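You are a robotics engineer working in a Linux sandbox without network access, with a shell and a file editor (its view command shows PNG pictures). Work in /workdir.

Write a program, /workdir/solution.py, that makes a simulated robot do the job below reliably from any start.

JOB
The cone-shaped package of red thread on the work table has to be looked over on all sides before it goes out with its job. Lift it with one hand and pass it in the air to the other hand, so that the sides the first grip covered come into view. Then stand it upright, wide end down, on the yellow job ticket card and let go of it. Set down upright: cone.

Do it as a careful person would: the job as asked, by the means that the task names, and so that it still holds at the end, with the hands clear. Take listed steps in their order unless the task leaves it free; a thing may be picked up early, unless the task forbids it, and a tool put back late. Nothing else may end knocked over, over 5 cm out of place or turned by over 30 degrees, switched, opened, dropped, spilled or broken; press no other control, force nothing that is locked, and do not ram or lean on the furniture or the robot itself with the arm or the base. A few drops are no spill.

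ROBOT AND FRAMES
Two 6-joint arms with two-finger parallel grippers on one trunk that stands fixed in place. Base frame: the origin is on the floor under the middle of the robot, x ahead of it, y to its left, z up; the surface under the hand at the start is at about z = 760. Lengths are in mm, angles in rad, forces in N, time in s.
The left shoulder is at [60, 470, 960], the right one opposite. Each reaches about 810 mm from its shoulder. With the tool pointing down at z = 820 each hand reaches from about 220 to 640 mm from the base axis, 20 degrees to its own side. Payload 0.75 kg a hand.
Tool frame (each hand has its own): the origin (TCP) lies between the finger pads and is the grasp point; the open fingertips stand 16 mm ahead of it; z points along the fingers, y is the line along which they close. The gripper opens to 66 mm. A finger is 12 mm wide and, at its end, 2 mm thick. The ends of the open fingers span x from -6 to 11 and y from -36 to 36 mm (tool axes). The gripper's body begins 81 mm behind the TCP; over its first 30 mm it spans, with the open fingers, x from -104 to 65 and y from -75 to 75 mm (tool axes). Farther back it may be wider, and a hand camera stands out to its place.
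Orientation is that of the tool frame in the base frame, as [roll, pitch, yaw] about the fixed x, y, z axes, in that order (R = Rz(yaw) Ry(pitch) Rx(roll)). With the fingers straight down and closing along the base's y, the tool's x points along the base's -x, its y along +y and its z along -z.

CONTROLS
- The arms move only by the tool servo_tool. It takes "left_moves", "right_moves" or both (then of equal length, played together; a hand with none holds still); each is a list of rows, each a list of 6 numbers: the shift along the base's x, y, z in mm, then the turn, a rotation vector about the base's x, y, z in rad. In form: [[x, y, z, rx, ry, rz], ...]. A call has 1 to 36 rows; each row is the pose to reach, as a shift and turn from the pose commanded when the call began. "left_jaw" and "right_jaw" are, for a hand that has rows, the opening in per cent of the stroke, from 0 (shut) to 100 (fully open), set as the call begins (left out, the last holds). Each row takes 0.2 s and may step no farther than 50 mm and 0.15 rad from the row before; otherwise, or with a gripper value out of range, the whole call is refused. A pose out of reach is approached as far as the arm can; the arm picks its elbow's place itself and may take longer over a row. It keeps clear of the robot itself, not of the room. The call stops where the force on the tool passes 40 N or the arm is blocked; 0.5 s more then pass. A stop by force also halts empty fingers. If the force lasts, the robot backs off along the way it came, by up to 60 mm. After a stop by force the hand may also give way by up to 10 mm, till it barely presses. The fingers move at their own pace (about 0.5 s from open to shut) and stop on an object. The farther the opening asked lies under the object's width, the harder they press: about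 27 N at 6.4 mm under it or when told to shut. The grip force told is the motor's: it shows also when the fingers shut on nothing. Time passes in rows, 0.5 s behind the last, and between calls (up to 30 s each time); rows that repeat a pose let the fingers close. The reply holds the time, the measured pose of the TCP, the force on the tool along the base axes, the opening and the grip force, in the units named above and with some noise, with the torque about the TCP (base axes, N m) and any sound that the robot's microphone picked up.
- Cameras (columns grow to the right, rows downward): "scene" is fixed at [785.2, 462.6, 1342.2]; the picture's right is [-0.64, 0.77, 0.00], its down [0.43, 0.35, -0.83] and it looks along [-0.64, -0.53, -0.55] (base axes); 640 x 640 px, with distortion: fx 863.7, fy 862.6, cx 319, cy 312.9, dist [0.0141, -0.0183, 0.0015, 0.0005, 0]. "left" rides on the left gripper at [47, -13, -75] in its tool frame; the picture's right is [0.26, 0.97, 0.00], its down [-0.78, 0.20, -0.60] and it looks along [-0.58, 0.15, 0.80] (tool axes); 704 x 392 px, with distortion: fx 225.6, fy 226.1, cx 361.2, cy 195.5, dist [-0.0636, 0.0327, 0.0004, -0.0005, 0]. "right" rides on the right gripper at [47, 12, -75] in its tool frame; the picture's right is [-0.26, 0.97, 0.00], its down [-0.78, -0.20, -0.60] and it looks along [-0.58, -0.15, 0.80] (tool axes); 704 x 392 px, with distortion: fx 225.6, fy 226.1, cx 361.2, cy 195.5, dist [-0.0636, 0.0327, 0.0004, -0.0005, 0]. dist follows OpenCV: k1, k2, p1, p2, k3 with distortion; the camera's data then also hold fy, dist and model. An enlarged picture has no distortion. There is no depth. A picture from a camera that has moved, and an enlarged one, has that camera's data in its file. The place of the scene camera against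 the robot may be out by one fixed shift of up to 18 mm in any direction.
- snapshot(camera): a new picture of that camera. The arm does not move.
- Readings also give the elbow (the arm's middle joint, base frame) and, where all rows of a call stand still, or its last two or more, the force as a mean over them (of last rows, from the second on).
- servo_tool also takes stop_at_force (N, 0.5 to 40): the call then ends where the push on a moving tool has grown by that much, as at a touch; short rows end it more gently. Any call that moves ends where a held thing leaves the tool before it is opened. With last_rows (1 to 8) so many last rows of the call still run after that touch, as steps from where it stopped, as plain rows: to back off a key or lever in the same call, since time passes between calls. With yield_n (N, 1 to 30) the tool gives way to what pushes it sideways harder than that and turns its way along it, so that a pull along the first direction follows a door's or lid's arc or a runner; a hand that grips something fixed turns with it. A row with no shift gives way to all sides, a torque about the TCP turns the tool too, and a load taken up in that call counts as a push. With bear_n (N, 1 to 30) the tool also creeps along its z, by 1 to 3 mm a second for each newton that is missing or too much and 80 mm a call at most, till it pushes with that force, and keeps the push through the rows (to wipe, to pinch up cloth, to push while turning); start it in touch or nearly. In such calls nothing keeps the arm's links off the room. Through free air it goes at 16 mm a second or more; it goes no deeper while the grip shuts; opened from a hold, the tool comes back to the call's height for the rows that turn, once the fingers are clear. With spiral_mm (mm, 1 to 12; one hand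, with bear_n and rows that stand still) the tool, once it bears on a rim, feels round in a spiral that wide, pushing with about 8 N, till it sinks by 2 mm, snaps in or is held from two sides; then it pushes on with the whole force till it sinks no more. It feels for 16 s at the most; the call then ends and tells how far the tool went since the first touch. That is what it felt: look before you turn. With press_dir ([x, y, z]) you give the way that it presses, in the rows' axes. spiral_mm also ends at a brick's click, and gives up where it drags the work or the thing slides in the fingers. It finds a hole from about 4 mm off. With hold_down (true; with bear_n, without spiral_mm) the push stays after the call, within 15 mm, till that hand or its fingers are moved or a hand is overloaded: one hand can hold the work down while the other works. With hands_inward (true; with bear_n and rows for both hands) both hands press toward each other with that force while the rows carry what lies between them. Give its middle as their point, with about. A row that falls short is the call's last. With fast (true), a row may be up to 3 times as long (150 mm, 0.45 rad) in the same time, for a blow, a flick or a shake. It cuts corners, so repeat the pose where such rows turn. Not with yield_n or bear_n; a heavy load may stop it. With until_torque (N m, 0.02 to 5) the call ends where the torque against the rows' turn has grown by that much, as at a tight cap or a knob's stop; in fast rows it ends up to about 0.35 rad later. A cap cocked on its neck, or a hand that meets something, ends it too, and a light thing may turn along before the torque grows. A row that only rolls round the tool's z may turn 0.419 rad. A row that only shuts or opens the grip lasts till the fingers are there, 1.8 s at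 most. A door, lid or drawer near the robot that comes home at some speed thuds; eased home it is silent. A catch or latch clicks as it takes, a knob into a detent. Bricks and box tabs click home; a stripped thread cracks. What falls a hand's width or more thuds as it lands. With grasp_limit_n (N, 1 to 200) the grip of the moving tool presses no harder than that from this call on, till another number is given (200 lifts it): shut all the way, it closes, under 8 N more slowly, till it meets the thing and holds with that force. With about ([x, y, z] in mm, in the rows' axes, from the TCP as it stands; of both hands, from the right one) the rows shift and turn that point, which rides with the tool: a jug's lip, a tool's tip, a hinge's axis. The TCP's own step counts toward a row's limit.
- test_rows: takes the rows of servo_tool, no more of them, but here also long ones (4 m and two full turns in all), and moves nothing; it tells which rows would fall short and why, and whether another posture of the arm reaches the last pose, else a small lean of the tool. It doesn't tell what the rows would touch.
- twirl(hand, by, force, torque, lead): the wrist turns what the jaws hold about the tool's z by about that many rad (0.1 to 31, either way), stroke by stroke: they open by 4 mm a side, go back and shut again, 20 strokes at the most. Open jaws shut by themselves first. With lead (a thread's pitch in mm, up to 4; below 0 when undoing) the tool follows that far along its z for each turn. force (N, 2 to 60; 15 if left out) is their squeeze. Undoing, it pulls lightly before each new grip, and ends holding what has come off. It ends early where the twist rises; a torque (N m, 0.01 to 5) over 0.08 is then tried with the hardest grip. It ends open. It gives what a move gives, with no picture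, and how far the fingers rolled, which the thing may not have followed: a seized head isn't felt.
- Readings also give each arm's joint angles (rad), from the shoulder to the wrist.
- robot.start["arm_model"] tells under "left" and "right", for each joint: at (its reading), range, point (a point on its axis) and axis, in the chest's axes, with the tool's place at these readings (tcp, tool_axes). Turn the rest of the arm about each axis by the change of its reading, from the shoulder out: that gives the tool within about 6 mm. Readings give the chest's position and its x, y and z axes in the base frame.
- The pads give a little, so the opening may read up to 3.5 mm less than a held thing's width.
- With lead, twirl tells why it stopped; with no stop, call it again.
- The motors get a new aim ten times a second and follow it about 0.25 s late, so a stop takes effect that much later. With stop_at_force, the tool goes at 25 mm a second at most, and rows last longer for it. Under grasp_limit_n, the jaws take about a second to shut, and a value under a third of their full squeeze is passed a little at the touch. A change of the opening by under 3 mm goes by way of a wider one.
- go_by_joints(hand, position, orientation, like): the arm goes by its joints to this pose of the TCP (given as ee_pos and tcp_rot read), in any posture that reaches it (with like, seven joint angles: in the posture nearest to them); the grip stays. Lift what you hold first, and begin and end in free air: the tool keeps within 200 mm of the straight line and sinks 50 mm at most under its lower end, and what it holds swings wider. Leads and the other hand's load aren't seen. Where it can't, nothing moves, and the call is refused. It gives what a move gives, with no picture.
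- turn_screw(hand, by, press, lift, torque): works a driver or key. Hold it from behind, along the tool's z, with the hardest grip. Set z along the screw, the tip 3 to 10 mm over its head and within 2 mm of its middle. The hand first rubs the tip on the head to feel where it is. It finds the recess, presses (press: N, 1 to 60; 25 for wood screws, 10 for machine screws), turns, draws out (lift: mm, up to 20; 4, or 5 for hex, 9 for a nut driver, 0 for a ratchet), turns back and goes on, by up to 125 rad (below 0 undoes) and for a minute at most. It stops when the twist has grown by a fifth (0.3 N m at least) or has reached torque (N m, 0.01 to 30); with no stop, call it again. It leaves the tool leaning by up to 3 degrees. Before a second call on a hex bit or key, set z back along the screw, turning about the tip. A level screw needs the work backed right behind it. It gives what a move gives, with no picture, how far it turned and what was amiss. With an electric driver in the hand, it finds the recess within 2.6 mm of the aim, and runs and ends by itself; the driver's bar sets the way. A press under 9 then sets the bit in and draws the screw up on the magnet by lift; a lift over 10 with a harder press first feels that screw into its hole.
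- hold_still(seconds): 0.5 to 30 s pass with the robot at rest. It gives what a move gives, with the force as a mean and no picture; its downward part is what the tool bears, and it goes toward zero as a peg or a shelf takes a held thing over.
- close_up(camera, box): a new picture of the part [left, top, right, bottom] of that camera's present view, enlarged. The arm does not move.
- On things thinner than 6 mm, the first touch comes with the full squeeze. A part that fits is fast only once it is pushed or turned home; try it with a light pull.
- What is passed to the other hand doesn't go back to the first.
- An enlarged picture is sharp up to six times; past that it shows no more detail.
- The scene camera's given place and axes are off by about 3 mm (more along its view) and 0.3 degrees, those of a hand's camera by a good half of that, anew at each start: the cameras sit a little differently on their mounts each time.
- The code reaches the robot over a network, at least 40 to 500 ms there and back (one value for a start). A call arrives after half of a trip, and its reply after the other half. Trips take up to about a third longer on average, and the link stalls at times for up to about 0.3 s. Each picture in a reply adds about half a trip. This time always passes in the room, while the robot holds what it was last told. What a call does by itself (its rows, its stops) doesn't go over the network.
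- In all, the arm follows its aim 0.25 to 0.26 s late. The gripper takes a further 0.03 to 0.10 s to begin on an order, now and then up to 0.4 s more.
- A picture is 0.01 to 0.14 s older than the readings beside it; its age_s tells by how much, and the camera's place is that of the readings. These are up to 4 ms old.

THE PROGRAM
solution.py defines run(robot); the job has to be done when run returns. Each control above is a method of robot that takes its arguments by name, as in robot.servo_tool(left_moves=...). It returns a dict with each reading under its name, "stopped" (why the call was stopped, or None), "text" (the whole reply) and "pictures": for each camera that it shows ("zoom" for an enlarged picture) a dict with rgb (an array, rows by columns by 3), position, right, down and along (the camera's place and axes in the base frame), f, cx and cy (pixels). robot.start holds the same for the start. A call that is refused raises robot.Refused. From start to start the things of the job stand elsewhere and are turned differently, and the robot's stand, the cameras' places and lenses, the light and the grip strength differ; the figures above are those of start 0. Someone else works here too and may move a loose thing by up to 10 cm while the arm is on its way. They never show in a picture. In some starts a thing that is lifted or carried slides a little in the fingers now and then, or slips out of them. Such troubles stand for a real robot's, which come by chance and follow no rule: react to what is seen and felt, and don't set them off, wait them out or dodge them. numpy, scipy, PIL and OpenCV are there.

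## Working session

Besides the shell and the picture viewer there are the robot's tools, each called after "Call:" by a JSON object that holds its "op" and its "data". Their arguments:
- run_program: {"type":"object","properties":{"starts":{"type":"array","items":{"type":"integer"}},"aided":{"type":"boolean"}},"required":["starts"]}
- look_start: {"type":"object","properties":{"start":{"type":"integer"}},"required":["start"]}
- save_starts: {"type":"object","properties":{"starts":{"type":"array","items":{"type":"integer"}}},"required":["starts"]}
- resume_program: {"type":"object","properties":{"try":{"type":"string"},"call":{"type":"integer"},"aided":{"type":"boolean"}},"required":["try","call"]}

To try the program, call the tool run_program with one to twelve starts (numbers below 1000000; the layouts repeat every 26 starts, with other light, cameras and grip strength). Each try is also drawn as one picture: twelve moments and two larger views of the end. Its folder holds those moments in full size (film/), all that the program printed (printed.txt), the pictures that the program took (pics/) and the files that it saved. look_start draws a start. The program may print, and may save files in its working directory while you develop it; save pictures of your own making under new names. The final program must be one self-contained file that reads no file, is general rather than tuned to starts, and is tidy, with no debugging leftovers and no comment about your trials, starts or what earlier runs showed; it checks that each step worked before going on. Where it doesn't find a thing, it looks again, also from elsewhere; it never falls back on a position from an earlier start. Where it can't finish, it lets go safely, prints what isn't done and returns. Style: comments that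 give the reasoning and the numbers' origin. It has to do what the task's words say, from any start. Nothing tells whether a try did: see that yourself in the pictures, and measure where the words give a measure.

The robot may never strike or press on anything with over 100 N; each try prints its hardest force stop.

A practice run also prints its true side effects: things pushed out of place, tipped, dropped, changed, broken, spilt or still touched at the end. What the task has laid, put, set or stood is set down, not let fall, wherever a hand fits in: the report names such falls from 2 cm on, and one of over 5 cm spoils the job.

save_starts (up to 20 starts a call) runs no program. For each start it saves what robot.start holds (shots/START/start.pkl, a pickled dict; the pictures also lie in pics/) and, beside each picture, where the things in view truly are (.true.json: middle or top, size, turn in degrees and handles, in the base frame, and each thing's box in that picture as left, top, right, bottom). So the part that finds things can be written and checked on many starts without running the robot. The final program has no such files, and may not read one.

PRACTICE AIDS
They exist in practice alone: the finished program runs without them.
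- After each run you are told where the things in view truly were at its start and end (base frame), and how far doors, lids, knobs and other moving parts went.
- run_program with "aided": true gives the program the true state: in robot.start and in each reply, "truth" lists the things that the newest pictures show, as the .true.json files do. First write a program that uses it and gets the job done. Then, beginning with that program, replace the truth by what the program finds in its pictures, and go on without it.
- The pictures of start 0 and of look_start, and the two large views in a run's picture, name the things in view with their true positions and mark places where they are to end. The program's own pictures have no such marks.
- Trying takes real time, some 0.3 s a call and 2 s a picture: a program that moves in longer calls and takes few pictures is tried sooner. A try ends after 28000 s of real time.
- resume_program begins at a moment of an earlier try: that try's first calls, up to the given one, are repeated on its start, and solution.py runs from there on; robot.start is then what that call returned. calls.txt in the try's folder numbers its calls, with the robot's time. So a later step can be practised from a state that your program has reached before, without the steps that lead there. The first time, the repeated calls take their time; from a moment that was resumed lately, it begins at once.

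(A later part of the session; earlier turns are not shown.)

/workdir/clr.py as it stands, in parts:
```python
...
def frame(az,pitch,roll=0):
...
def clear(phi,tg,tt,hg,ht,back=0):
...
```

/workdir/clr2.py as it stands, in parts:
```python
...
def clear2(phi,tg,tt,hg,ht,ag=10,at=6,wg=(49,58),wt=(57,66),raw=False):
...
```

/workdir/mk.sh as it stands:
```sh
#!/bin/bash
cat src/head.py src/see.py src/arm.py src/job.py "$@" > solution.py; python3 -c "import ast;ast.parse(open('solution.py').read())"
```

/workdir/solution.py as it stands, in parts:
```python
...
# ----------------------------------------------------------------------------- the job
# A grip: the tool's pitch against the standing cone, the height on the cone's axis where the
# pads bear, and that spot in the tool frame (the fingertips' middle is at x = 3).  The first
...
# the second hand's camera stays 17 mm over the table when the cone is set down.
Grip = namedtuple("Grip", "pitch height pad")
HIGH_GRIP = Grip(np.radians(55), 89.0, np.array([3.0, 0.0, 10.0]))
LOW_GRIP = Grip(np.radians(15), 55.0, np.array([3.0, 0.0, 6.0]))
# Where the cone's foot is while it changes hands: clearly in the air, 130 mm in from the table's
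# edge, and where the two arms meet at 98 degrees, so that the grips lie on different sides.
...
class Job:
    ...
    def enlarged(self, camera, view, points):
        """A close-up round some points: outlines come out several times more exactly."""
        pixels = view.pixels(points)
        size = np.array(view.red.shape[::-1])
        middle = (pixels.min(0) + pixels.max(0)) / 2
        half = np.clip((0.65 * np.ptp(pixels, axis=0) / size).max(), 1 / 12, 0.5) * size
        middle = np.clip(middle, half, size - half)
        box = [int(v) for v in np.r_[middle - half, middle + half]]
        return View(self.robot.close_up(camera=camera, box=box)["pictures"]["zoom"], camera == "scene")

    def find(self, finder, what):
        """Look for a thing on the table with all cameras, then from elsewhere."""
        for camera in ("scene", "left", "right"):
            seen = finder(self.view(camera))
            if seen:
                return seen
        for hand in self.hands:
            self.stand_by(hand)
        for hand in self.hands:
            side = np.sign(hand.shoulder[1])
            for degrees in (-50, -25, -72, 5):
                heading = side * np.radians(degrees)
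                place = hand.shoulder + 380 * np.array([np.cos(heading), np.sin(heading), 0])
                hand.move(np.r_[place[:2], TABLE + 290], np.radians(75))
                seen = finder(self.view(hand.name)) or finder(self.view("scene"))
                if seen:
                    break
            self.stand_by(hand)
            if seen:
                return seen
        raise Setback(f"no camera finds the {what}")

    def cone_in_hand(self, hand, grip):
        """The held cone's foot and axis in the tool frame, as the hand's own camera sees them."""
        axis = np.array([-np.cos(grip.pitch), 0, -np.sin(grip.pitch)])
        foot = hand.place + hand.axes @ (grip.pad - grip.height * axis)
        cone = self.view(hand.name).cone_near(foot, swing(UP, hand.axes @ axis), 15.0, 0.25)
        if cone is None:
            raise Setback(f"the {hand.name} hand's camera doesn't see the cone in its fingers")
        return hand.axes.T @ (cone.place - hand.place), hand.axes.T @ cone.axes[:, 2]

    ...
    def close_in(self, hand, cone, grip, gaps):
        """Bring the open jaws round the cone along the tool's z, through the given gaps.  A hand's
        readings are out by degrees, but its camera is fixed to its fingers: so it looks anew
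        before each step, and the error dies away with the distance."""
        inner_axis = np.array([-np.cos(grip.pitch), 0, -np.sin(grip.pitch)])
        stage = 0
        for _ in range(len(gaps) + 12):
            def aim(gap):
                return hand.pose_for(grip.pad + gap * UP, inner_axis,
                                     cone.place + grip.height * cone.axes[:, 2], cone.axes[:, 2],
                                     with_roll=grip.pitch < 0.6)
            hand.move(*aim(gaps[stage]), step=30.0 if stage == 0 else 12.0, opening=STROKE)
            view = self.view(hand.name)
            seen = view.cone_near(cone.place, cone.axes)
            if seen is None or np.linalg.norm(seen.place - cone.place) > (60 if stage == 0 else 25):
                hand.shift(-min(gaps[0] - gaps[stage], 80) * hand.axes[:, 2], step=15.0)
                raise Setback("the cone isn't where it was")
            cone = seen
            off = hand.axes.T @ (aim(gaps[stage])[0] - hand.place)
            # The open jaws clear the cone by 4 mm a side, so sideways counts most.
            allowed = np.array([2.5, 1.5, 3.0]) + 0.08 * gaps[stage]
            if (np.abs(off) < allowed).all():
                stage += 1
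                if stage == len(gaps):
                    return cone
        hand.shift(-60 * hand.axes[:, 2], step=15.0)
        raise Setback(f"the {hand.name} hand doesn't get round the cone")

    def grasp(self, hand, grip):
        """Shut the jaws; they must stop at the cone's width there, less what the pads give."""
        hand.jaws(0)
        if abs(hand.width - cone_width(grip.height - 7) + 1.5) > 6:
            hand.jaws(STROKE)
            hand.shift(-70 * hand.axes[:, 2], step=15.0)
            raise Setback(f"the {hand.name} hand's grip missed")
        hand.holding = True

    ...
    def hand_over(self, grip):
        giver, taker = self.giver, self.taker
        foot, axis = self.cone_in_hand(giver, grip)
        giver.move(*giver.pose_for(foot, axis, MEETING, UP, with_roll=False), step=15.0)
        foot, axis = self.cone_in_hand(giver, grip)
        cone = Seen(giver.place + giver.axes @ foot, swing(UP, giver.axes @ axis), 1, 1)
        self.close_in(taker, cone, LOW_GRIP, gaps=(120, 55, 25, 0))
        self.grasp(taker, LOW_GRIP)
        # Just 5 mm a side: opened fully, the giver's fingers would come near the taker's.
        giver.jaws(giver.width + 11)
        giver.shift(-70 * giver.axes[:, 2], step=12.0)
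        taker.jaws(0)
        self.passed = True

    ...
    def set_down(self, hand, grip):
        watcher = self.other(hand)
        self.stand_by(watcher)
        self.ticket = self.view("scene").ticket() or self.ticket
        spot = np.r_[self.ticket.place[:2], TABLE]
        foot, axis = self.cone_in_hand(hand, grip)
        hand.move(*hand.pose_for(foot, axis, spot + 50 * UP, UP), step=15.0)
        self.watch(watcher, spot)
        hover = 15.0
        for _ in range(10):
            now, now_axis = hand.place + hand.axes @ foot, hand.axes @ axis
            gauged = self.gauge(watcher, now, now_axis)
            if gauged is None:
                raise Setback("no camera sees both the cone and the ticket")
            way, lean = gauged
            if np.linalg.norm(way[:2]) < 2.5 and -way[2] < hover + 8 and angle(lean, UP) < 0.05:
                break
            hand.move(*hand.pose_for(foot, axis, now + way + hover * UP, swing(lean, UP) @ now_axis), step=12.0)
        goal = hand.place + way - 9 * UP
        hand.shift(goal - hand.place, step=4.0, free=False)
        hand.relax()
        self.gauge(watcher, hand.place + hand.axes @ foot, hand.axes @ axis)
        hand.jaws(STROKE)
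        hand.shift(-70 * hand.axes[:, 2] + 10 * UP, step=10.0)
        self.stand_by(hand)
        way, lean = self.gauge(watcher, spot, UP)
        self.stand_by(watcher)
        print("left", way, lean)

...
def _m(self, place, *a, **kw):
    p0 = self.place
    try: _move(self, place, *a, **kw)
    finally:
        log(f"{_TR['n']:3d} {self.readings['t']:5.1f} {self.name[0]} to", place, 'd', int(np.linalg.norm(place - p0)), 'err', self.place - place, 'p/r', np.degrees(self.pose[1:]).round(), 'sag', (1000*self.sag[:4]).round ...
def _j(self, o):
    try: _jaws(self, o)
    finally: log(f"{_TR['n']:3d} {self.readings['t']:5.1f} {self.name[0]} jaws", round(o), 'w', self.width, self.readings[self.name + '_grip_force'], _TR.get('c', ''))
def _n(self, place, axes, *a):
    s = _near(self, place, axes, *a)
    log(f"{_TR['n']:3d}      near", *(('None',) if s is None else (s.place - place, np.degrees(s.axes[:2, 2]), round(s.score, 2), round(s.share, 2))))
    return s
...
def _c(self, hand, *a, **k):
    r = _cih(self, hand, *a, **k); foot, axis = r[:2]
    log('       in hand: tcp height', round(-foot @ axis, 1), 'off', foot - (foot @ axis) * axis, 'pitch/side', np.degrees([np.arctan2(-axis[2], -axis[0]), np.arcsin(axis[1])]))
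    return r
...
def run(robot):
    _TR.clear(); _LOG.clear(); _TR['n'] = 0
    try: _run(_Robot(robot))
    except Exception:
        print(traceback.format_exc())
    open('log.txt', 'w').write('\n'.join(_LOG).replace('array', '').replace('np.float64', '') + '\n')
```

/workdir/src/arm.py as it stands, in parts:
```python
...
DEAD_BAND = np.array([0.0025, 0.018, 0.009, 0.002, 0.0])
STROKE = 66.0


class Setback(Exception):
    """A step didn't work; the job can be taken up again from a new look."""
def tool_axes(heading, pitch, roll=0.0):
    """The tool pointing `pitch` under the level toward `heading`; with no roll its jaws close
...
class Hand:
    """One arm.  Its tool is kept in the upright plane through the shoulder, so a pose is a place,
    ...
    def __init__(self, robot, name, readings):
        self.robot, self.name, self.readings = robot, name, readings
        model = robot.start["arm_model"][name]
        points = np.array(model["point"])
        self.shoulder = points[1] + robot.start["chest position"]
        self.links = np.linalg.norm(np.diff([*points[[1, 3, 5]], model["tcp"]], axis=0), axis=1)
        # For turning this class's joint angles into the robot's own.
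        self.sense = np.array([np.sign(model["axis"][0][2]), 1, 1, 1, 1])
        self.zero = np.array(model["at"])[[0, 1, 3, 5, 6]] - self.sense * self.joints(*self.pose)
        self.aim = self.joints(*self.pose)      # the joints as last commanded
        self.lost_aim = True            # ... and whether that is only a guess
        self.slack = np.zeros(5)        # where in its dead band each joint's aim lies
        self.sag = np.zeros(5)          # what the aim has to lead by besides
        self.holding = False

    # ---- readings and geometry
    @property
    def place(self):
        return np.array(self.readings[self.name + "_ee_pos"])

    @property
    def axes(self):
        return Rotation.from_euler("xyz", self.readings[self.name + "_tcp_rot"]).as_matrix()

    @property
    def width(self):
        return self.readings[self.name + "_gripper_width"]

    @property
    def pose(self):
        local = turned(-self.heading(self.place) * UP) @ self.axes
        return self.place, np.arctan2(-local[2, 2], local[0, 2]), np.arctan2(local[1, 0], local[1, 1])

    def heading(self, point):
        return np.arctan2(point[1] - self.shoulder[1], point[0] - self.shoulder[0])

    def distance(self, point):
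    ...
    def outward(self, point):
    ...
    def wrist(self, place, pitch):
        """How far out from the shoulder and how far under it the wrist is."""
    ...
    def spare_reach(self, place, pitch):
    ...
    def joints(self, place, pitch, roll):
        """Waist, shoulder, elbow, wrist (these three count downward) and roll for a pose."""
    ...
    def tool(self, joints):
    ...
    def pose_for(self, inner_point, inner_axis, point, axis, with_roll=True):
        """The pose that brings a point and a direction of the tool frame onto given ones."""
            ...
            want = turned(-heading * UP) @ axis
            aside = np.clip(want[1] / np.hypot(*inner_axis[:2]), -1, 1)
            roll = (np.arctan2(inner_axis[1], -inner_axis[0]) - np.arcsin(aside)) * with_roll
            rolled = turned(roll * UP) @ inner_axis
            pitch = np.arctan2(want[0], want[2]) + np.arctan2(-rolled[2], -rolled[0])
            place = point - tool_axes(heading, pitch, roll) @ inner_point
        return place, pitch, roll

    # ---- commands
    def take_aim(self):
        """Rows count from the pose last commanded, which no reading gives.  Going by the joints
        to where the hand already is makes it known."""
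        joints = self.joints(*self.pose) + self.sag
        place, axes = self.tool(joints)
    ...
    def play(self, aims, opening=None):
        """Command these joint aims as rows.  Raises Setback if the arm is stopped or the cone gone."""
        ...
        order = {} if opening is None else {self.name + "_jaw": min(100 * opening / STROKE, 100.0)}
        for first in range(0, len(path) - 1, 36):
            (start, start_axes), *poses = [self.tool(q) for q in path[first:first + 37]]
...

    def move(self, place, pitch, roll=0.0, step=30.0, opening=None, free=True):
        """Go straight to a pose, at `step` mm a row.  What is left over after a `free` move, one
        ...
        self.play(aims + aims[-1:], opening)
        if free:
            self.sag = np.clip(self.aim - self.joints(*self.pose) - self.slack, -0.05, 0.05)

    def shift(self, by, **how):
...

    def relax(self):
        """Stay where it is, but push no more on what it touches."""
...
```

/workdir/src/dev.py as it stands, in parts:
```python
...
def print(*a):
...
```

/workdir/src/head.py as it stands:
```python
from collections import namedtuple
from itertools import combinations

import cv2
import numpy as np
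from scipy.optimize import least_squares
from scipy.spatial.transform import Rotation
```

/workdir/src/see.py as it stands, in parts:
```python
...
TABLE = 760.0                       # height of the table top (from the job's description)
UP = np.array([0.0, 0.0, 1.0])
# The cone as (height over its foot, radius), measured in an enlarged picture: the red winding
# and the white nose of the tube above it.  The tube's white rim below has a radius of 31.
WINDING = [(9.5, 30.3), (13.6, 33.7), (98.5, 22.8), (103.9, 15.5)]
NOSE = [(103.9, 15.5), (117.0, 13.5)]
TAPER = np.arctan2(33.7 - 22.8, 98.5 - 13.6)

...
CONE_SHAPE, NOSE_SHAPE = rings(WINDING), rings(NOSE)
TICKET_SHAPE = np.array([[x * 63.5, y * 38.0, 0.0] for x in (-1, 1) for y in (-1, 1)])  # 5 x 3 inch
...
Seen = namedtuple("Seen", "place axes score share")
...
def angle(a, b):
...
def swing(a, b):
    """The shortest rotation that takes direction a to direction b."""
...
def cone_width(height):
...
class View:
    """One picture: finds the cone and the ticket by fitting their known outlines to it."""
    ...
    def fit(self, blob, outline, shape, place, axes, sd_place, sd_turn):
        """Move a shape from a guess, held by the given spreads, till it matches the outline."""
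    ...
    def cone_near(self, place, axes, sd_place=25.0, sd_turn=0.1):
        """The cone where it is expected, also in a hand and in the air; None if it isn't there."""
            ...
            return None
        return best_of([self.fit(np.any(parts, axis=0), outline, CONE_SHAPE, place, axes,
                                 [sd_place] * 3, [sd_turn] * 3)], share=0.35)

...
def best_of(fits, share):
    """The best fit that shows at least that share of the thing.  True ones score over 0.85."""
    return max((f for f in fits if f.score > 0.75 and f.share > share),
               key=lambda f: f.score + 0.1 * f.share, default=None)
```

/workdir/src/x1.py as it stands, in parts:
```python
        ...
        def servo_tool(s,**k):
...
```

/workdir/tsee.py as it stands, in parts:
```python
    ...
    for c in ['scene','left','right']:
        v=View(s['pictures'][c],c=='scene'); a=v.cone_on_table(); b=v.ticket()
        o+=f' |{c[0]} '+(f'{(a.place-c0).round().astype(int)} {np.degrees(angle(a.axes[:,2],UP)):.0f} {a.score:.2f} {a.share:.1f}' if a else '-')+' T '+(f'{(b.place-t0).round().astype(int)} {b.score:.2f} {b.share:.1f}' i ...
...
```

```bash
cd /workdir; for s in 17 21 18 20 24; do echo == $s; grep -B7 -A2 PRINT runs/010_start$s/log.txt | grep -v "PRINT left" | cut -c1-170 | head -n -7; done; for s in 6 13 14 15 17 18 19 20 21 22 23 24; do echo $s $(grep "in hand" runs/010_start$s/log.txt | sed 's/.*height//; s/off.*side//') ; done
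```

```text
== 17
 12  22.9 l to [603.  253.9 873.3] d 26 err [-0.5 -0.8  0.1] p/r [56. -0.] sag [  1 -25  -4  -7] w 66.3 ([612.0, 246.0, 818.0], 0)
 13      near [-0.   1.   0.3] [ 0.3 -0.7] 0.97 0.87
 14  25.1 l to [613.6 250.6 857.1] d 19 err [0.1 0.  0.5] p/r [56. -0.] sag [  1 -24  -3 -10] w 66.3 ([612.0, 246.0, 818.0], 0)
 15      near [-0.1  0.4  0. ] [ 0.5 -0.8] 0.98 0.83
 16  27.8 l jaws 0 w 49.0 23.1 ([613.0, 246.0, 819.0], 0)
STOPPED stopped in row 8 (left hand): the held thing left the tool; the commanded pose is now the measured one | chest position: [0.1, 0.2, 960.1];chest axes: [[1.0, 0.0,
 17  30.3 l to [615.8 250.8 933.3] d 75 err [ 2.5 -0.7 -3.5] p/r [54. -1.] sag [  1 -24  -3 -10] w 0.0 ([613.0, 245.0, 818.0], 0)
PRINT the cone has slipped out of the left hand
 18  31.9 l to [590.4 261.1 950. ] d 36 err [ -5.5   2.3 -29.9] p/r [57. -1.] sag [  0 -50 -31   7] w 0.0 ([613.0, 245.0, 818.0], 0)
 20  36.4 l to [290.1 206.4 980. ] d 307 err [ 2.6 -2.5 24.2] p/r [47. -0.] sag [-1 -5 -8  0] w 65.7 ([613.0, 245.0, 818.0], 0)
--
== 21
  6  10.2 l to [388.2 228.5 957.2] d 199 err [ -3.5   2.3 -10.1] p/r [56. -0.] sag [  1 -12 -15   3] w 65.8 ([440.0, 191.0, 818.0], 0)
  7      near [-4.8 -2.4  8.2] [-1.6  1.7] 0.96 0.98
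  8  11.5 l to [377.9 231.8 962.4] d 16 err [-1.  -0.9 -1. ] p/r [53.  0.] sag [  4 -14 -16   4] w 65.8 ([440.0, 191.0, 818.0], 0)
  9      near [ 0.6 -0.1  0.7] [-1.6  1.6] 0.96 0.98
 10  13.8 l to [412.4 206.2 907.4] d 69 err [ 2.4 -0.1  0.2] p/r [53.  0.] sag [  1 -19  -7  -1] w 65.8 ([523.0, 212.0, 818.0], 0)
 11      near [82.2 24.5  0.7] [-1.4  1.6] 0.85 0.92
 12  15.9 l to [380.8 231.3 963.4] d 69 err [0.7 0.9 3.6] p/r [52.  0.] sag [ -2 -11  -5  -4] w 65.8 ([523.0, 212.0, 818.0], 0)
PRINT the cone isn't where it was
 13  17.5 l to [290.  206.3 980. ] d 95 err [-1.4  0.   2.1] p/r [50. -0.] sag [ 1 -2 -7 -5] w 65.8 ([523.0, 212.0, 818.0], 0)
 17  20.6 l to [463.6 235.6 957.2] d 179 err [ 0.9 -0.1 -7.2] p/r [56.  0.] sag [  0 -18  -9   4] w 65.8 ([523.0, 212.0, 818.0], 0)
--
 23  25.8 l to [506.8 219.8 882.5] d 25 err [-0.5  0.4  1.1] p/r [52. -0.] sag [ -2 -23  -3  -5] w 65.8 ([523.0, 212.0, 818.0], 0)
 24      near [-0.7  1.4 -0.6] [-2.   1.3] 0.98 0.87
 25  27.3 l to [517.  215.  866.1] d 21 err [-1.  -0.4  1. ] p/r [52.  0.] sag [ -1 -19  -7  -2] w 65.8 ([523.0, 212.0, 818.0], 0)
 26      near [-0.9  0.6 -0.4] [-1.7  1.2] 0.98 0.86
 27  29.2 l jaws 0 w 48.2 33.0 ([524.0, 212.0, 819.0], 0)
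STOPPED stopped in row 8 (left hand): the held thing left the tool; the commanded pose is now the measured one | est position: [-0.1, -0.0, 960.1];chest axes: [[1.0, 0.0,
 28  32.0 l to [517.7 214.1 943.1] d 75 err [ 0.8  0.9 -2.7] p/r [52. -0.] sag [ -1 -19  -7  -2] w 0.1 ([518.0, 208.0, 818.0], 0)
PRINT the cone has slipped out of the left hand
 30  35.2 l to [290.  206.3 980. ] d 231 err [-0.9 -2.4  3.7] p/r [49. -0.] sag [  6 -12  -6   4] w 66.0 ([518.0, 208.0, 818.0], 0)
 34  38.4 l to [459.2 232.6 957.2] d 174 err [ 3.1  3.6 -4.6] p/r [56.  0.] sag [ -4 -25   0   0] w 66.0 ([518.0, 208.0, 818.0], 0)
--
== 18
  4   6.2 r to [ 290.1 -206.3  980. ] d 145 err [-1.7 -2.4 -5.2] p/r [51. -0.] sag [ 1 -5 -6 -8] w 65.9 ([419.0, 109.0, 818.0], 0)
  6  10.7 l to [364.6 152.6 957.2] d 30 err [-2.   2.2 -9.9] p/r [57. -0.] sag [  0 -16  -6  -6] w 65.9 ([419.0, 109.0, 818.0], 0)
  7      near [11.7 13.7 -9.5] [-1.5 -4.5] 0.94 0.97
  8  13.6 l to [402.7 128.5 891.2] d 73 err [-0.6  0.1 -1.6] p/r [57.  0.] sag [  1 -18  -8  -4] w 65.9 ([477.0, 58.0, 818.0], 0)
  9      near [ 50.1 -58.9  -0.8] [-0.7 -5. ] 0.86 0.98
 10  16.0 l to [375.5 155.5 948.5] d 69 err [ 1.7 -0.8  1.8] p/r [57. -0.] sag [ -1 -17  -6   3] w 65.9 ([477.0, 58.0, 818.0], 0)
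PRINT the cone isn't where it was
 11  17.8 l to [290.1 206.3 980. ] d 105 err [-1.2  0.4  2.4] p/r [50.  0.] sag [ 1 -8 -8  0] w 65.9 ([477.0, 58.0, 818.0], 0)
 14  20.9 l to [422.5 100.7 957.2] d 172 err [-0.2 -1.1 -6.9] p/r [56.  0.] sag [  3 -23  -4  -2] w 65.9 ([477.0, 58.0, 818.0], 0)
--
== 20
  4   5.1 r to [ 290.  -206.3  980. ] d 74 err [-1.5 -1.1 -5.3] p/r [51.  0.] sag [ -1 -10  -2 -10] w 65.9 ([445.0, 98.0, 818.0], 0)
  6   9.2 l to [399.  143.3 957.2] d 112 err [ -2.6   2.3 -12.5] p/r [57. -0.] sag [  0 -19  -8  -5] w 66.0 ([445.0, 98.0, 818.0], 0)
  7      near [-8.3 10.1 -6.6] [2.4 1. ] 0.96 0.99
  8  11.4 l to [423.8 126.2 893.8] d 61 err [ 0.7 -0.8  0.6] p/r [56.  0.] sag [  1 -20  -4  -7] w 66.0 ([391.0, 146.0, 818.0], 0)
  9      near None
 10  13.5 l to [396.1 152.3 952.4] d 70 err [ 1.   0.5 -0.6] p/r [56.  0.] sag [ -2 -21  -7   1] w 66.0 ([391.0, 146.0, 818.0], 0)
PRINT the cone isn't where it was
 11  15.3 l to [290.  206.3 980. ] d 122 err [-0.9  1.   3.6] p/r [50. -0.] sag [-2 -8 -8 -5] w 66.0 ([391.0, 146.0, 818.0], 0)
 14  17.2 l to [346.5 192.8 957.2] d 64 err [-0.4 -2.  -2.8] p/r [55.  0.] sag [  3 -18  -6  -2] w 66.0 ([391.0, 146.0, 818.0], 0)
--
== 24
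  6   9.2 l to [357.7 233.  957.2] d 115 err [-1.9  1.5 -5. ] p/r [56. -0.] sag [ 0 -7 -3 -8] w 65.7 ([429.0, 191.0, 818.0], 0)
  7      near [ 19.6   9.4 -10.2] [-0.4 -4.1] 0.93 0.97
  8  10.3 l to [378.4 231.9 949.3] d 22 err [ 0.8 -2.1 -2.8] p/r [57. -0.] sag [  3 -19  -1  -1] w 65.7 ([429.0, 191.0, 818.0], 0)
  9      near [-0.7  1.4  0.8] [-0.5 -4. ] 0.95 0.96
 10  12.4 l to [408.  210.7 891.3] d 65 err [-0.2  3.  -1.3] p/r [58.  1.] sag [ -2 -19   0 -14] w 65.7 ([384.0, 260.0, 818.0], 0)
 11      near None
 12  14.3 l to [377.7 236.  949.2] d 70 err [-0.5  0.9  0.9] p/r [57.  1.] sag [ -3  -9 -15   8] w 65.7 ([384.0, 260.0, 818.0], 0)
PRINT the cone isn't where it was
 13  15.9 l to [290.  206.2 980. ] d 97 err [ 0.8 -1.7  0.7] p/r [50. -0.] sag [ -2 -13 -10   9] w 65.7 ([384.0, 260.0, 818.0], 0)
 16  17.8 l to [309.  298.7 957.2] d 98 err [-1.4 -1.3  3.7] p/r [55. -0.] sag [ 5 -4 -3 -6] w 65.7 ([384.0, 260.0, 818.0], 0)
--
6 98.3 [54.5 0.1] 98.4 [54.4 0.2] 59.0 [14.6 0.1]
13 97.8 [55.1 2.9] 98.4 [54.9 2.8] 58.9 [15.2 -1.3]
14 97.7 [54.8 0.2] 97.7 [54.7 0.2] 58.3 [14.7 0.7]
15 97.4 [55.5 5. ] 97.6 [55.4 4.9] 57.0 [14.6 -0.1]
17 98.2 [54.8 -1. ] 103.8 [59.6 0.1] 58.9 [15. 0.8]
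18 100.0 [54.8 -0.4] 101.2 [54.8 -0.4] 59.2 [15. 1.5]
19 98.7 [54.9 0.3] 99.3 [54.7 0.3] 59.0 [15. 1.]
20 99.3 [54.4 2.3] 99.4 [54.5 2.3] 57.9 [15.2 1.6]
21 99.0 [54.9 0.9] 99.3 [54.4 0.9] 58.2 [14.9 -0.6]
22 98.9 [54.9 -0. ] 99.2 [55. 0.] 58.2 [14.3 0.9]
23 99.1 [54.9 0.1] 99.8 [54.6 0.1] 61.2 [14.6 0.3]
24 98.6 [55.4 -3. ] 99.2 [55.1 -2.9] 58.5 [14.9 0.5]
```

```bash
cd /workdir; python3 -c "
from clr2 import *
for hg in (80,84,89,95,102,110):
    print(hg, ' | '.join(f'{tg}:'+clear2(98,tg,15,hg,55) for tg in (35,40,45,50,55,60,65,70,75)))
"
grep -h -A1 "jaws 0" runs/01*_start*/log.txt | grep -c .; grep -h "near" runs/009*/log.txt runs/010*/log.txt | grep -v None | awk '{print $(NF-1)}' | sort | uniq -c; grep -h "gauge" runs/009*/log.txt runs/010*/log.txt | grep -c None
```

```text
80 35: -8/ 23 | 40: -6/ 25 | 45: -5/ 27 | 50: -2/ 30 | 55: -1/ 22 | 60:  1/ 15 | 65:  3/  8 | 70:  5/ -0 | 75:  7/ -4
84 35: -4/ 25 | 40: -3/ 27 | 45: -2/ 30 | 50:  1/ 28 | 55:  2/ 21 | 60:  4/ 13 | 65:  5/  6 | 70:  7/ -2 | 75:  9/ -4
89 35: -0/ 28 | 40:  1/ 31 | 45:  2/ 34 | 50:  4/ 27 | 55:  5/ 19 | 60:  7/ 12 | 65:  9/  4 | 70: 10/ -3 | 75: 12/ -4
95 35:  5/ 31 | 40:  6/ 35 | 45:  7/ 33 | 50:  9/ 26 | 55: 10/ 18 | 60: 11/ 11 | 65: 13/  3 | 70: 14/ -3 | 75: 15/ -4
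102 35: 10/ 36 | 40: 11/ 36 | 45: 12/ 32 | 50: 14/ 25 | 55: 15/ 18 | 60: 16/ 11 | 65: 17/  4 | 70: 18/  1 | 75: 19/  0
110 35: 17/ 37 | 40: 18/ 33 | 45: 18/ 30 | 50: 20/ 26 | 55: 21/ 19 | 60: 22/ 13 | 65: 22/  9 | 70: 23/  7 | 75: 24/  6
113
      1 0.85
      1 0.86
      1 0.89
      1 0.9
      1 0.92
     24 0.93
     78 0.94
     74 0.95
     59 0.96
    155 0.97
    179 0.98
      8 0.99
0
```

```bash
cd /workdir; cp -r src src_v1; python3 - <<'EOF'
import re
s=open('src/see.py').read()
s=s.replace('''        return best_of([self.fit(np.any(parts, axis=0), outline, CONE_SHAPE, place, axes,
                                 [sd_place] * 3, [sd_turn] * 3)], share=0.35)''','''        return best_of([self.fit(np.any(parts, axis=0), outline, CONE_SHAPE, place, axes,
                                 [sd_place] * 3, [sd_turn] * 3)], share=0.35)''')
s=s.replace('''    """The best fit that shows at least that share of the thing.  True ones score over 0.85."""
    return max((f for f in fits if f.score > 0.75 and f.share > share),''','''    """The best fit that shows at least that share of the thing.  Blur and print cost a true fit
    up to a tenth of its score; the wrong shape or pose loses well over a fifth."""
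    return max((f for f in fits if f.score > 0.8 and f.share > share),''')
s=s.replace('''# and the white nose of the tube above it.  The tube's white rim below has a radius of 31.
''','''# the white nose of the tube above it, and the radius of the tube's rim that it stands on.
''').replace('''red winding
# the white''','''red winding,
# the white''')
s=s.replace('''TAPER = np''','''RIM = 31.4
TAPER = np''')
open('src/see.py','w').write(s)

a=open('src/arm.py').read()
a=a.replace('''STROKE = 66.0
''','''STROKE = 66.0
''')
a=a.replace('''        self.holding = False

    # ---- readings''','''        self.held = None                # the held cone's foot and axis in the tool frame
        self.at_cone = False            # whether the fingers may be round the cone

    # ---- readings''')
a=a.replace('''    @property
    def pose(self):
        local''','''    @property
    def holding(self):
        return self.held is not None and self.width > 20    # even the nose is 27 mm thick

    @property
    def cone(self):
        """The held cone's foot and axis in the base frame."""
        return self.place + self.axes @ self.held[0], self.axes @ self.held[1]

    @property
    def pose(self):
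        local''')
a=a.replace('''    # ---- commands
''','''    def pose_across(self, inner_point, point, axis, pitch):
        """The pose with this pitch whose jaws close square to an axis, the camera toward its foot."""
        local = tool_axes(self.heading(point), pitch).T @ axis
        roll = np.arctan2(-local[1], -local[0])
        if abs(roll - self.pose[2]) > np.pi and abs(roll) > MOST_ROLL:
            roll = -roll        # half a turn either way is alike: stay on the present side
        roll = np.clip(roll, -MOST_ROLL, MOST_ROLL)
        return point - tool_axes(self.heading(point), pitch, roll) @ inner_point, pitch, roll

    # ---- commands
''')
a=a.replace('''STROKE = 66.0
''','''STROKE = 66.0
MOST_ROLL, MOST_BEND = 2.95, 1.7        # the ranges of the roll and the wrist, less 0.1 rad
''')
old=a[a.index('        for first in range(0, len(path) - 1, 36):'):a.index('    def move(self')]
new='''        for first in range(0, len(path) - 1, 22):       # 22 rows stay under half a turn
            (start, start_axes), *poses = [self.tool(q) for q in path[first:first + 23]]
            order[self.name + "_moves"] = [
                np.r_[place - start, Rotation.from_matrix(axes @ start_axes.T).as_rotvec()].tolist()
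                for place, axes in poses]
            reply = self.robot.servo_tool(**order)
            self.readings.update(reply)
            self.aim = path[first + len(poses)]
            fault = reply["stopped"] or ("out of reach" in reply["text"] and "a pose is out of reach")
            if fault:           # the rows ended somewhere on the way
                self.aim, self.slack, self.lost_aim = self.joints(*self.pose), np.zeros(5), True
            if self.held is not None and not self.holding:
                self.held = None
                raise Setback(f"the cone has slipped out of the {self.name} hand")
            if fault:
                raise Setback(f"the {self.name} hand was stopped: {fault}")

'''
a=a.replace(old,new)
a=a.replace('''        if free:
''','''        if free and not self.lost_aim:
''')
old=a[a.index('    def relax(self):'):]
new='''    def touch_down(self, way):
        """Lower the held cone along `way`, and on until the table bears it.  The force readings are
        too rough to tell, but the soft arm then stays above its aim: in free air it follows
        within 2 mm."""
        place, pitch, roll = self.pose
        for deeper in range(4, 36, 3):
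            goal = place + way - deeper * UP
            self.move(goal, pitch, roll, step=4.0, free=False)
            if self.place[2] - goal[2] > 3:
                self.slack = np.zeros(5)        # stay there, but push no more
                self.play([self.joints(*self.pose) + self.sag] * 2)
                return
        raise Setback("the cone doesn't meet the table")

    def jaws(self, opening):
        if opening > 0:
            self.held = None
        self.play([self.aim] * 4, opening)

'''
a=a.replace(old,new)
open('src/arm.py','w').write(a)
EOF
cat > src/job.py <<'EOF'

# ----------------------------------------------------------------------------- the job
# A grip: the tool's pitch against the standing cone, the height on the cone's axis where the
# pads bear, and that spot in the tool frame (the fingertips' middle is at x = 3).  The first
# hand takes the top of the winding from above, the second its middle from the side; by the
# grippers' measures that leaves 5 mm between their fingers and 15 mm between their bodies, and
# the second hand's camera stays 16 mm over the table when the cone is set down.
Grip = namedtuple("Grip", "pitch height pad")
HIGH_GRIP = Grip(np.radians(55), 89.0, np.array([3.0, 0.0, 10.0]))
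LOW_GRIP = Grip(np.radians(15), 55.0, np.array([3.0, 0.0, 6.0]))
# For a cone that was dropped: well within the winding, yet so high that the hand clears the table.
SPARE_GRIP = Grip(np.radians(45), 78.0, np.array([3.0, 0.0, 8.0]))
# The lowest corners of a hand, in the tool frame: of its camera, its body and its wrist.
UNDERSIDE = np.array([[65.0, 0.0, -74.0], [65.0, 0.0, -111.0], [35.0, 0.0, -200.0]])
# Where the cone's foot is while it changes hands: clearly in the air, 130 mm in from the table's
# edge, and where the two arms meet at 98 degrees, so that the grips lie on different sides.
MEETING = np.array([470.0, 0.0, TABLE + 75])


def is_standing(axis):
    return axis[2] > 0.8


def on_table(point):
    return np.r_[point[:2], TABLE]


def inner_axis(pitch):
    """The cone's axis in the frame of a tool that grips it at this pitch."""
    return np.array([-np.cos(pitch), 0.0, -np.sin(pitch)])


def grip_pitch(axis):
    return np.arctan2(-axis[2], -axis[0])


class Job:
    def __init__(self, robot):
        self.robot = robot
        self.readings = dict(robot.start)
        self.hands = [Hand(robot, name, self.readings) for name in ("left", "right")]
        self.giver = None       # the hand that lifts the cone
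        self.passed = False     # whether the other one has had it from that hand, in the air
        self.ticket = None      # the ticket's middle, as last seen

    def other(self, hand):
        return self.hands[hand is self.hands[0]]

    @property
    def taker(self):
        return self.other(self.giver)

    # ---- looking
    def view(self, camera):
        return View(self.robot.snapshot(camera=camera)["pictures"][camera], camera == "scene")

    def enlarged(self, camera, view, points):
        """A close-up round some points: outlines come out several times more exactly."""
        pixels = view.pixels(points)
        size = np.array(view.red.shape[::-1])
        middle = (pixels.min(0) + pixels.max(0)) / 2
        half = np.clip((0.65 * np.ptp(pixels, axis=0) / size).max(), 1 / 12, 0.5) * size
        middle = np.clip(middle, half, size - half)
        box = [int(v) for v in np.r_[middle - half, middle + half]]
        return View(self.robot.close_up(camera=camera, box=box)["pictures"]["zoom"], camera == "scene")

    def find(self, finder, what):
        """Look for a thing on the table: with the scene camera, then with each empty hand's
        camera, which is swung over its own half of the table."""
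        seen = finder(self.view("scene"))
        for hand in self.hands:
            if seen or hand.holding:
                continue
            self.stand_by(hand)
            for degrees in (50, 25, 72, -5):        # toward the robot's middle
                heading = -np.sign(hand.shoulder[1]) * np.radians(degrees)
                place = hand.shoulder + 380 * np.array([np.cos(heading), np.sin(heading), 0])
                hand.move(on_table(place) + 290 * UP, np.radians(75))
                seen = finder(self.view(hand.name)) or finder(self.view("scene"))
                if seen:
                    break
            self.stand_by(hand)
        if seen is None:
            raise Setback(f"no camera finds the {what}")
        return seen

    def look_at_held(self, hand):
        """Measure how the cone sits in the fingers, with the hand's own camera."""
        view = self.view(hand.name)
        # Should it have slid or swung far, the opening tells at what height it is held now.
        height = np.interp(-hand.width, [-cone_width(14), -cone_width(98), -28], [14, 98, 110])
        guesses = [hand.held] + [(SPARE_GRIP.pad - height * axis, axis)
                                 for axis in map(inner_axis, np.radians([45, 15, 75, -15]))]
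        fits = []
        for foot, axis in guesses:
            cone = view.cone_near(hand.place + hand.axes @ foot, swing(UP, hand.axes @ axis), 15.0, 0.25)
            fits += [cone] if cone else []
            if cone and cone.score > 0.9:
                break
        if not fits:
            raise Setback(f"the {hand.name} hand's camera doesn't see the cone in its fingers")
        cone = max(fits, key=lambda fit: fit.score)
        hand.held = hand.axes.T @ (cone.place - hand.place), hand.axes.T @ cone.axes[:, 2]

    def watch(self, hand, higher=0.0):
        """Put an empty hand's camera about 290 mm from the ticket, looking down on it through the
        gap between the fingertips, which is 13 degrees off the tool's z."""
        reach = hand.distance(self.ticket)
        back = np.clip(235, reach - 570, reach - 150)
        high = np.sqrt(max(290**2 - back**2, 170**2)) + higher
        pitch = np.arctan2(high, back) + np.radians(13)
        eye = self.ticket + (45 + high) * UP - back * hand.outward(self.ticket)
        hand.move(eye - tool_axes(hand.heading(self.ticket), pitch) @ [47, 0, -75], pitch)

    def gauge(self, foot, axis):
        """The way from the cone's lowest point to the ticket's middle, and the cone's axis with the
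        ticket taken as level.  Both come from one picture, so the camera's own errors drop out."""
        for camera, higher in ((self.giver.name, 0), ("scene", 0), (self.giver.name, 70)):
            if higher:
                self.watch(self.giver, higher)
            view = self.view(camera)
            ticket, cone = view.ticket(), view.cone_near(foot, swing(UP, axis), 40.0, 0.15)
            if ticket and cone:
                view = self.enlarged(camera, view, np.vstack([
                    cone.place + CONE_SHAPE @ cone.axes.T, ticket.place + TICKET_SHAPE @ ticket.axes.T]))
                close = view.ticket(), view.cone_near(cone.place, cone.axes, 40.0, 0.15)
                if all(close):
                    ticket, cone = close
                level = swing(ticket.axes[:, 2], UP)
                axis = level @ cone.axes[:, 2]
                return level @ (ticket.place - cone.place) + RIM * np.hypot(*axis[:2]) * UP, axis
        raise Setback("no camera sees both the cone and the ticket")

    # ---- handling
    def back_out(self, hand):
        """Draw the fingers straight back from the cone, rising at least by one in four."""
        if hand.at_cone:
            back = -hand.axes[:, 2]
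            hand.shift(70 * np.r_[back[:2], max(back[2], 0.25)], step=12.0)
            hand.at_cone = False

    def stand_by(self, hand):
        """Take an empty hand back toward its shoulder, well over the cone and clear of the other."""
        self.back_out(hand)
        if hand.place[2] < TABLE + 170:
            hand.shift((TABLE + 190 - hand.place[2]) * UP - 30 * hand.outward(hand.place))
        if hand.lost_aim:
            hand.take_aim()
        place = on_table(hand.shoulder + 350 * hand.outward(MEETING)) + 220 * UP
        if np.linalg.norm(place - hand.place) > 25 or hand.width < STROKE - 3:
            hand.move(place, np.radians(50), opening=STROKE)

    def grasp(self, hand, cone, grip, pitch=None):
        """Bring the open jaws round the cone along the tool's z, and shut them.  A hand's readings
        are out by degrees, but its camera is fixed to its fingers: so it looks anew before each
        step, and the error dies away with the distance.  `pitch` is given for a lying cone."""
        def aim(gap):
            pad, axis = grip.pad + [0, 0, gap], cone.axes[:, 2]
            if pitch is not None:
                return hand.pose_across(pad, cone.place + grip.height * axis, axis, pitch)
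            # A steep tool can't follow the cone's sideways lean by rolling, and needn't.
            return hand.pose_for(pad, inner_axis(grip.pitch), cone.place + grip.height * axis, axis,
                                 with_roll=grip.pitch < 0.6)

        # At 62 mm the high grip's fingertips are still over the cone's top, wherever it stands.
        gaps = [120, 62, 25, 0]
        for look in range(16):
            hand.move(*aim(gaps[0]), step=12.0 if look else 30.0)
            hand.at_cone = True
            seen = self.view(hand.name).cone_near(cone.place, cone.axes)
            # The first look also takes up the difference between two cameras.
            if seen is None or np.linalg.norm(seen.place - cone.place) > (25 if look else 60):
                raise Setback("the cone isn't where it was")
            cone = seen
            off = hand.axes.T @ (aim(gaps[0])[0] - hand.place)
            # The open jaws clear the cone by 4 mm a side, so sideways counts most.
            if (np.abs(off) < np.array([2.5, 1.5, 3.0]) + 0.08 * gaps[0]).all():
                gaps.pop(0)
                if not gaps:
                    break
        else:
            raise Setback(f"the {hand.name} hand doesn't get round the cone")
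        hand.jaws(0)
        # The pads' lower edge meets the cone first, and they give by a millimetre or two.
        if abs(hand.width - cone_width(grip.height - 7) + 1.5) > 6:
            hand.jaws(STROKE)
            raise Setback(f"the {hand.name} hand's grip missed")
        hand.held = hand.axes.T @ (cone.place - hand.place), hand.axes.T @ cone.axes[:, 2]

    def lift(self, hand):
        """Raise the cone till it clears the table however it swings, and see that it came along."""
        rise = MEETING[2] + np.linalg.norm(hand.held[0]) - hand.place[2]
        if rise > 20:
            hand.shift(rise * UP, step=12.0)
        if hand.lost_aim:
            hand.take_aim()
        self.look_at_held(hand)

    def standing_axis(self, hand):
        """How the held cone is to be stood: upright, or leaning outward by just enough to keep the
        hand 10 mm off the table.  It rights itself from up to 30 degrees."""
        foot, axis = hand.held
        x, _, z = (UNDERSIDE - foot).T
        lean = max((np.arctan2(x, -z) + np.arcsin(10 / np.hypot(x, z))).max() - grip_pitch(axis), 0.0)
        return np.cos(lean) * UP + np.sin(lean) * hand.outward(hand.place)

    def carry(self, hand, point, with_roll=True):
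        """Bring the cone's foot to a point; it may slide in the fingers on the way."""
        for _ in range(3):
            pose = hand.pose_for(*hand.held, point, self.standing_axis(hand), with_roll)
            if hand.spare_reach(*pose[:2]) < 5:
                self.put_down(hand)
                raise Setback(f"the {hand.name} hand doesn't reach that far with this grip")
            hand.move(*pose, step=15.0)
            self.look_at_held(hand)
            if np.linalg.norm(hand.cone[0] - point) < 15:
                return

    def put_down(self, hand):
        """Stand the cone on the table between the arms, where this hand reaches with any grip."""
        self.stand_by(self.other(hand))
        point = on_table(MEETING - 50 * hand.outward(MEETING)) + 35 * UP
        hand.move(*hand.pose_for(*hand.held, point, self.standing_axis(hand)), step=12.0)
        hand.touch_down(-20 * UP)
        hand.jaws(STROKE)
        self.stand_by(hand)

    # ---- the steps
    def pick(self):
        """Take the cone from the table; once it has been passed, only with the second hand."""
        for hand in self.hands:
            self.stand_by(hand)
        cone = self.find(View.cone_on_table, "cone")
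        if not is_standing(cone.axes[:, 2]):
            self.pick_lying(cone)
            return
        self.ticket = on_table(self.find(View.ticket, "ticket").place)
        cone = cone._replace(place=on_table(cone.place), axes=np.eye(3))

        def stretch(giver):     # the high grip reaches 80 mm less far than the low one's 780
            return max(giver.distance(cone.place) + 80, self.other(giver).distance(self.ticket))

        if self.passed:
            hand, grip, points = self.taker, SPARE_GRIP, [cone.place, self.ticket]
        else:
            if self.giver is None or stretch(self.giver) > 780:
                self.giver = min(self.hands, key=stretch)
            hand, grip, points = self.giver, HIGH_GRIP, [cone.place]
        # A flatter tool reaches farther.
        while grip.pitch > 0.3 and any(hand.spare_reach(p + grip.height * UP, grip.pitch) < 22 for p in points):
            grip = grip._replace(pitch=grip.pitch - 0.04)
        self.grasp(hand, cone, grip)

    def pick_lying(self, cone):
        """Take a cone that has fallen over, across its axis, in a grip that can stand it up."""
        axis = cone.axes[:, 2]
        point = np.r_[(cone.place + SPARE_GRIP.height * axis)[:2], TABLE + 25]
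        cone = cone._replace(place=point - SPARE_GRIP.height * axis)
        if not self.passed and (self.giver is None or self.giver.distance(point) > 640):
            self.giver = min(self.hands, key=lambda hand: hand.distance(point))
        hand = self.taker if self.passed else self.giver

        def drawback(pitch):    # best is the low grip's pitch against the cone, with level jaws
            place, _, roll = hand.pose_across(SPARE_GRIP.pad, point, axis, pitch)
            axes = tool_axes(hand.heading(place), pitch, roll)
            if hand.spare_reach(place, pitch) < 20 or hand.joints(place, pitch, roll)[3] > MOST_BEND:
                return np.inf
            return abs(grip_pitch(axes.T @ axis) - LOW_GRIP.pitch) + 1.5 * abs(axes[2, 1])

        pitch = min(np.radians(np.arange(44, 104, 2)), key=drawback)
        if drawback(pitch) == np.inf:
            raise Setback(f"the cone lies out of the {hand.name} hand's reach")
        self.grasp(hand, cone, SPARE_GRIP, pitch)
        if angle(self.standing_axis(hand), UP) > 0.3:
            hand.shift(15 * UP - 90 * hand.outward(hand.place), step=10.0)
            hand.touch_down(-10 * UP)
            hand.jaws(STROKE)
            raise Setback("the lying cone had to be drawn nearer for a better grip")

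    def hand_over(self):
        """Hold the cone out between the arms; let go only when the other hand has it."""
        giver, taker = self.giver, self.taker

        def check_room():       # flatter or lower, the fingers would meet; steeper, the bodies
            foot, axis = giver.held
            if not (44 < np.degrees(grip_pitch(axis)) < 65 and (HIGH_GRIP.pad - foot) @ axis > 85):
                self.put_down(giver)
                raise Setback("this grip leaves the other hand no room, so the cone is taken anew")

        if not taker.holding:
            self.stand_by(taker)
            self.lift(giver)
            check_room()
            self.carry(giver, MEETING, with_roll=False)
            check_room()
            foot, axis = giver.cone
            self.grasp(taker, Seen(foot, swing(UP, axis), 1, 1), LOW_GRIP)
        # Just 5 mm a side: opened fully, the giver's fingers would come near the taker's.
        giver.jaws(giver.width + 11)
        self.passed = taker.holding
        if not self.passed:
            raise Setback("the cone was lost between the hands")

    def set_down(self):
        """Stand the cone on the ticket.  The carrying hand can't see under it, so the other watches."""
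        hand = self.taker
        self.stand_by(self.giver)
        self.lift(hand)
        self.ticket = on_table(self.find(View.ticket, "ticket").place)
        self.carry(hand, self.ticket + 50 * UP)
        self.watch(self.giver)
        down = False
        for look in range(12):
            foot, told_axis = hand.cone
            way, axis = self.gauge(foot, told_axis)
            off, gap, wanted = np.linalg.norm(way[:2]), -way[2], self.standing_axis(hand)
            if off > 60:
                raise Setback("the ticket isn't where it was")
            # The whole rim is on the card within 6.6 mm of its middle; later tries ask for less.
            if off < 4.5 + look / 2 and angle(axis, wanted) < 0.05 + look / 100 and gap < 24:
                if down and gap < 4:
                    break
                hand.touch_down(way)
                down = True
            else:
                if down:
                    hand.shift(10 * UP, step=5.0)
                hand.move(*hand.pose_for(*hand.held, foot + way + 15 * UP, swing(axis, wanted) @ told_axis),
                          step=12.0)
                down = False
        else:
            raise Setback("the cone doesn't come to rest on the ticket")
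        hand.jaws(STROKE)
        self.stand_by(hand)
        way, axis = self.gauge(foot, UP)
        if np.linalg.norm(way[:2]) > 15 or angle(axis, UP) > 0.15:
            raise Setback("the cone doesn't stand on the middle of the ticket")
        self.stand_by(self.giver)

    def attempt(self):
        """Take the job on from however things stand."""
        if not any(hand.holding for hand in self.hands):
            self.pick()
        if not self.passed:
            self.hand_over()
        self.set_down()

    def give_up(self):
        """Leave the cone standing on the table and the hands clear."""
        for hand in sorted(self.hands, key=lambda hand: not hand.holding):
            if hand.holding and self.other(hand).holding:
                hand.jaws(hand.width + 11)
            if hand.holding:
                self.put_down(hand)
            self.stand_by(hand)


def run(robot):
    job = Job(robot)
    for step in [job.attempt] * 8 + [job.give_up] * 3:
        try:
            step()
        except (Setback, robot.Refused) as trouble:
            print(f"Setback: {trouble}.")
            continue
        if step == job.attempt:
            print("Done: the cone has changed hands in the air and stands on the ticket.")
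            return
        break
    print("Not done: " + ("" if job.passed else "passing the cone to the other hand, and ")
          + "standing the cone on the ticket.")
EOF
cat > src/dev.py <<'EOF'


# ---- development only: log every call
np.set_printoptions(precision=1, suppress=True, linewidth=220)
import traceback
_LOG = []
_print = print
def log(*a):
    _LOG.append(' '.join(str(x) for x in a))
def print(*a):
    log('PRINT', *a); _print(*a)
_TR = {}
def _truth(r):
    for t in r.get('truth', []) or []:
        if t['name'].startswith('cone'): _TR['c'] = (t['centre'], t['tilt'])
        if t['name'].startswith('job'): _TR['t'] = t['centre']
class _Robot:
    def __init__(s, r): s.r = r; s.start = r.start; s.Refused = r.Refused; s.n = 0; s.pics = []
    def __getattr__(s, k):
        f = getattr(s.r, k)
        def g(**kw):
            s.n += 1; r = f(**kw); _truth(r)
            if r.get('stopped'): log('STOPPED', r['stopped'])
            snd = [l for l in r['text'].split('\n') if 'sound' in l.lower() or 'heard' in l.lower()]
            if snd: log('SOUND', snd)
            _TR['n'] = s.n
            return r
        return g
_move, _jaws, _near, _gauge, _cih = Hand.move, Hand.jaws, View.cone_near, Job.gauge, Job.look_at_held
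def _m(self, place, *a, **kw):
    p0 = self.place
    try: _move(self, place, *a, **kw)
    finally:
        log(f"{_TR['n']:3d} {self.readings['t']:5.1f} {self.name[0]} to", place, 'd', int(np.linalg.norm(place - p0)), 'err', self.place - place, 'p/r', np.degrees(self.pose[1:]).round(), 'sag', (1000*self.sag[:4]).round().astype(int), 'w', self.width, _TR.get('c', ''))
def _j(self, o):
    try: _jaws(self, o)
    finally: log(f"{_TR['n']:3d} {self.readings['t']:5.1f} {self.name[0]} jaws", round(o), 'w', self.width, self.readings[self.name + '_grip_force'], _TR.get('c', ''))
def _n(self, place, axes, *a):
    s = _near(self, place, axes, *a)
    log(f"{_TR['n']:3d}      near", *(('None',) if s is None else (s.place - place, np.degrees(s.axes[:, 2]), round(s.score, 2), round(s.share, 2))))
    return s
def _g(self, *a, **k):
    r = _gauge(self, *a, **k)
    log('       gauge', r[0], np.degrees(r[1][:2]), 'true', 'c' in _TR and 't' in _TR and (np.array(_TR['t']) - _TR['c'][0] + [0, 0, 59], _TR['c'][1]))
    return r
def _c(self, hand, *a, **k):
    _cih(self, hand, *a, **k); foot, axis = hand.held
    log('       in hand: pad height', round((HIGH_GRIP.pad - foot) @ axis, 1), 'off', foot - (foot @ axis) * axis, 'pitch/side', np.degrees([np.arctan2(-axis[2], -axis[0]), np.arcsin(axis[1])]))
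Hand.move, Hand.jaws, View.cone_near, Job.gauge, Job.look_at_held = _m, _j, _n, _g, _c
_run = run
def run(robot):
    _TR.clear(); _LOG.clear(); _TR['n'] = 0; _truth(robot.start)
    try: _run(_Robot(robot))
    except Exception:
        print(traceback.format_exc())
    open('log.txt', 'w').write('\n'.join(_LOG).replace('array', '').replace('np.float64', '') + '\n')
EOF
cat > src/inj_zoom.py <<'EOF'

_grasp0 = Job.grasp
def _gz(self, hand, cone, grip, pitch=None):
    _grasp0(self, hand, cone, grip, pitch)
    if grip is LOW_GRIP:
        v = self.view('scene'); self.enlarged('scene', v, hand.cone[0] + 1.3 * CONE_SHAPE + 20 * UP)
        self.view(self.giver.name)
Job.grasp = _gz
EOF
./mk.sh src/dev.py src/inj_zoom.py; python3 tsee.py 2>&1 | tail -8; python3 -m pyflakes solution.py 2>&1 | head
```

```text
18 |s [-4 -8  2] 0 0.95 1.0 T [  1 -11   7] 0.98 1.0 |l [10 15 -7] 4 0.89 0.9 T [ -5  11 -13] 0.96 0.8 |r - T [-11  15   1] 0.97 1.0 0.6s
19 |s [-4 -8  1] 0 0.95 1.0 T [-2 -6  6] 0.96 1.0 |l [ -9 -11 -15] 3 0.88 0.9 T - |r - T [ 0 -4 -6] 0.99 1.0 0.6s
20 |s [ 6 -5  6] 0 0.96 1.0 T [ 8 -3  9] 0.97 1.0 |l - T - |r [ -5  11 -14] 6 0.92 0.7 T - 0.2s
21 |s [ 6 -5  3] 0 0.94 1.0 T [ 7 -5  3] 0.97 1.0 |l [ -5 -29  -8] 4 0.87 0.9 T - |r - T [17 14 11] 0.95 1.0 0.5s
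22 |s [ 5 10 -2] 0 0.94 1.0 T [ 7 11  3] 0.99 1.0 |l [19 15 -5] 3 0.93 0.8 T - |r [ -9  -6 -12] 3 0.93 1.0 T [-10 -10 -11] 0.93 0.5 0.3s
23 |s [-8 -3 -3] 0 0.95 1.0 T [-3 -8  3] 0.99 1.0 |l [10  0  1] 3 0.94 0.7 T [13  0 -1] 0.98 0.6 |r [-4  1  4] 4 0.95 1.0 T [-10  -1  -2] 0.97 0.8 0.2s
24 |s [-15  -3  -4] 0 0.91 0.9 T [-11   0   9] 0.98 1.0 |l [12  7 -5] 2 0.90 0.9 T [-17   8 -14] 0.97 1.0 |r [-19  15   9] 3 0.95 0.8 T [-15  13  -3] 0.98 1.0 0.4s
25 |s [ -9 -14   2] 1 0.92 1.0 T [ -5 -12  11] 0.96 1.0 |l [10 -2  3] 2 0.91 1.0 T [20 -2 11] 0.98 0.8 |r [ 2 -8 -2] 4 0.93 1.0 T [-15  -8  -1] 0.97 1.0 0.4s
python3.13: No module named pyflakes
```

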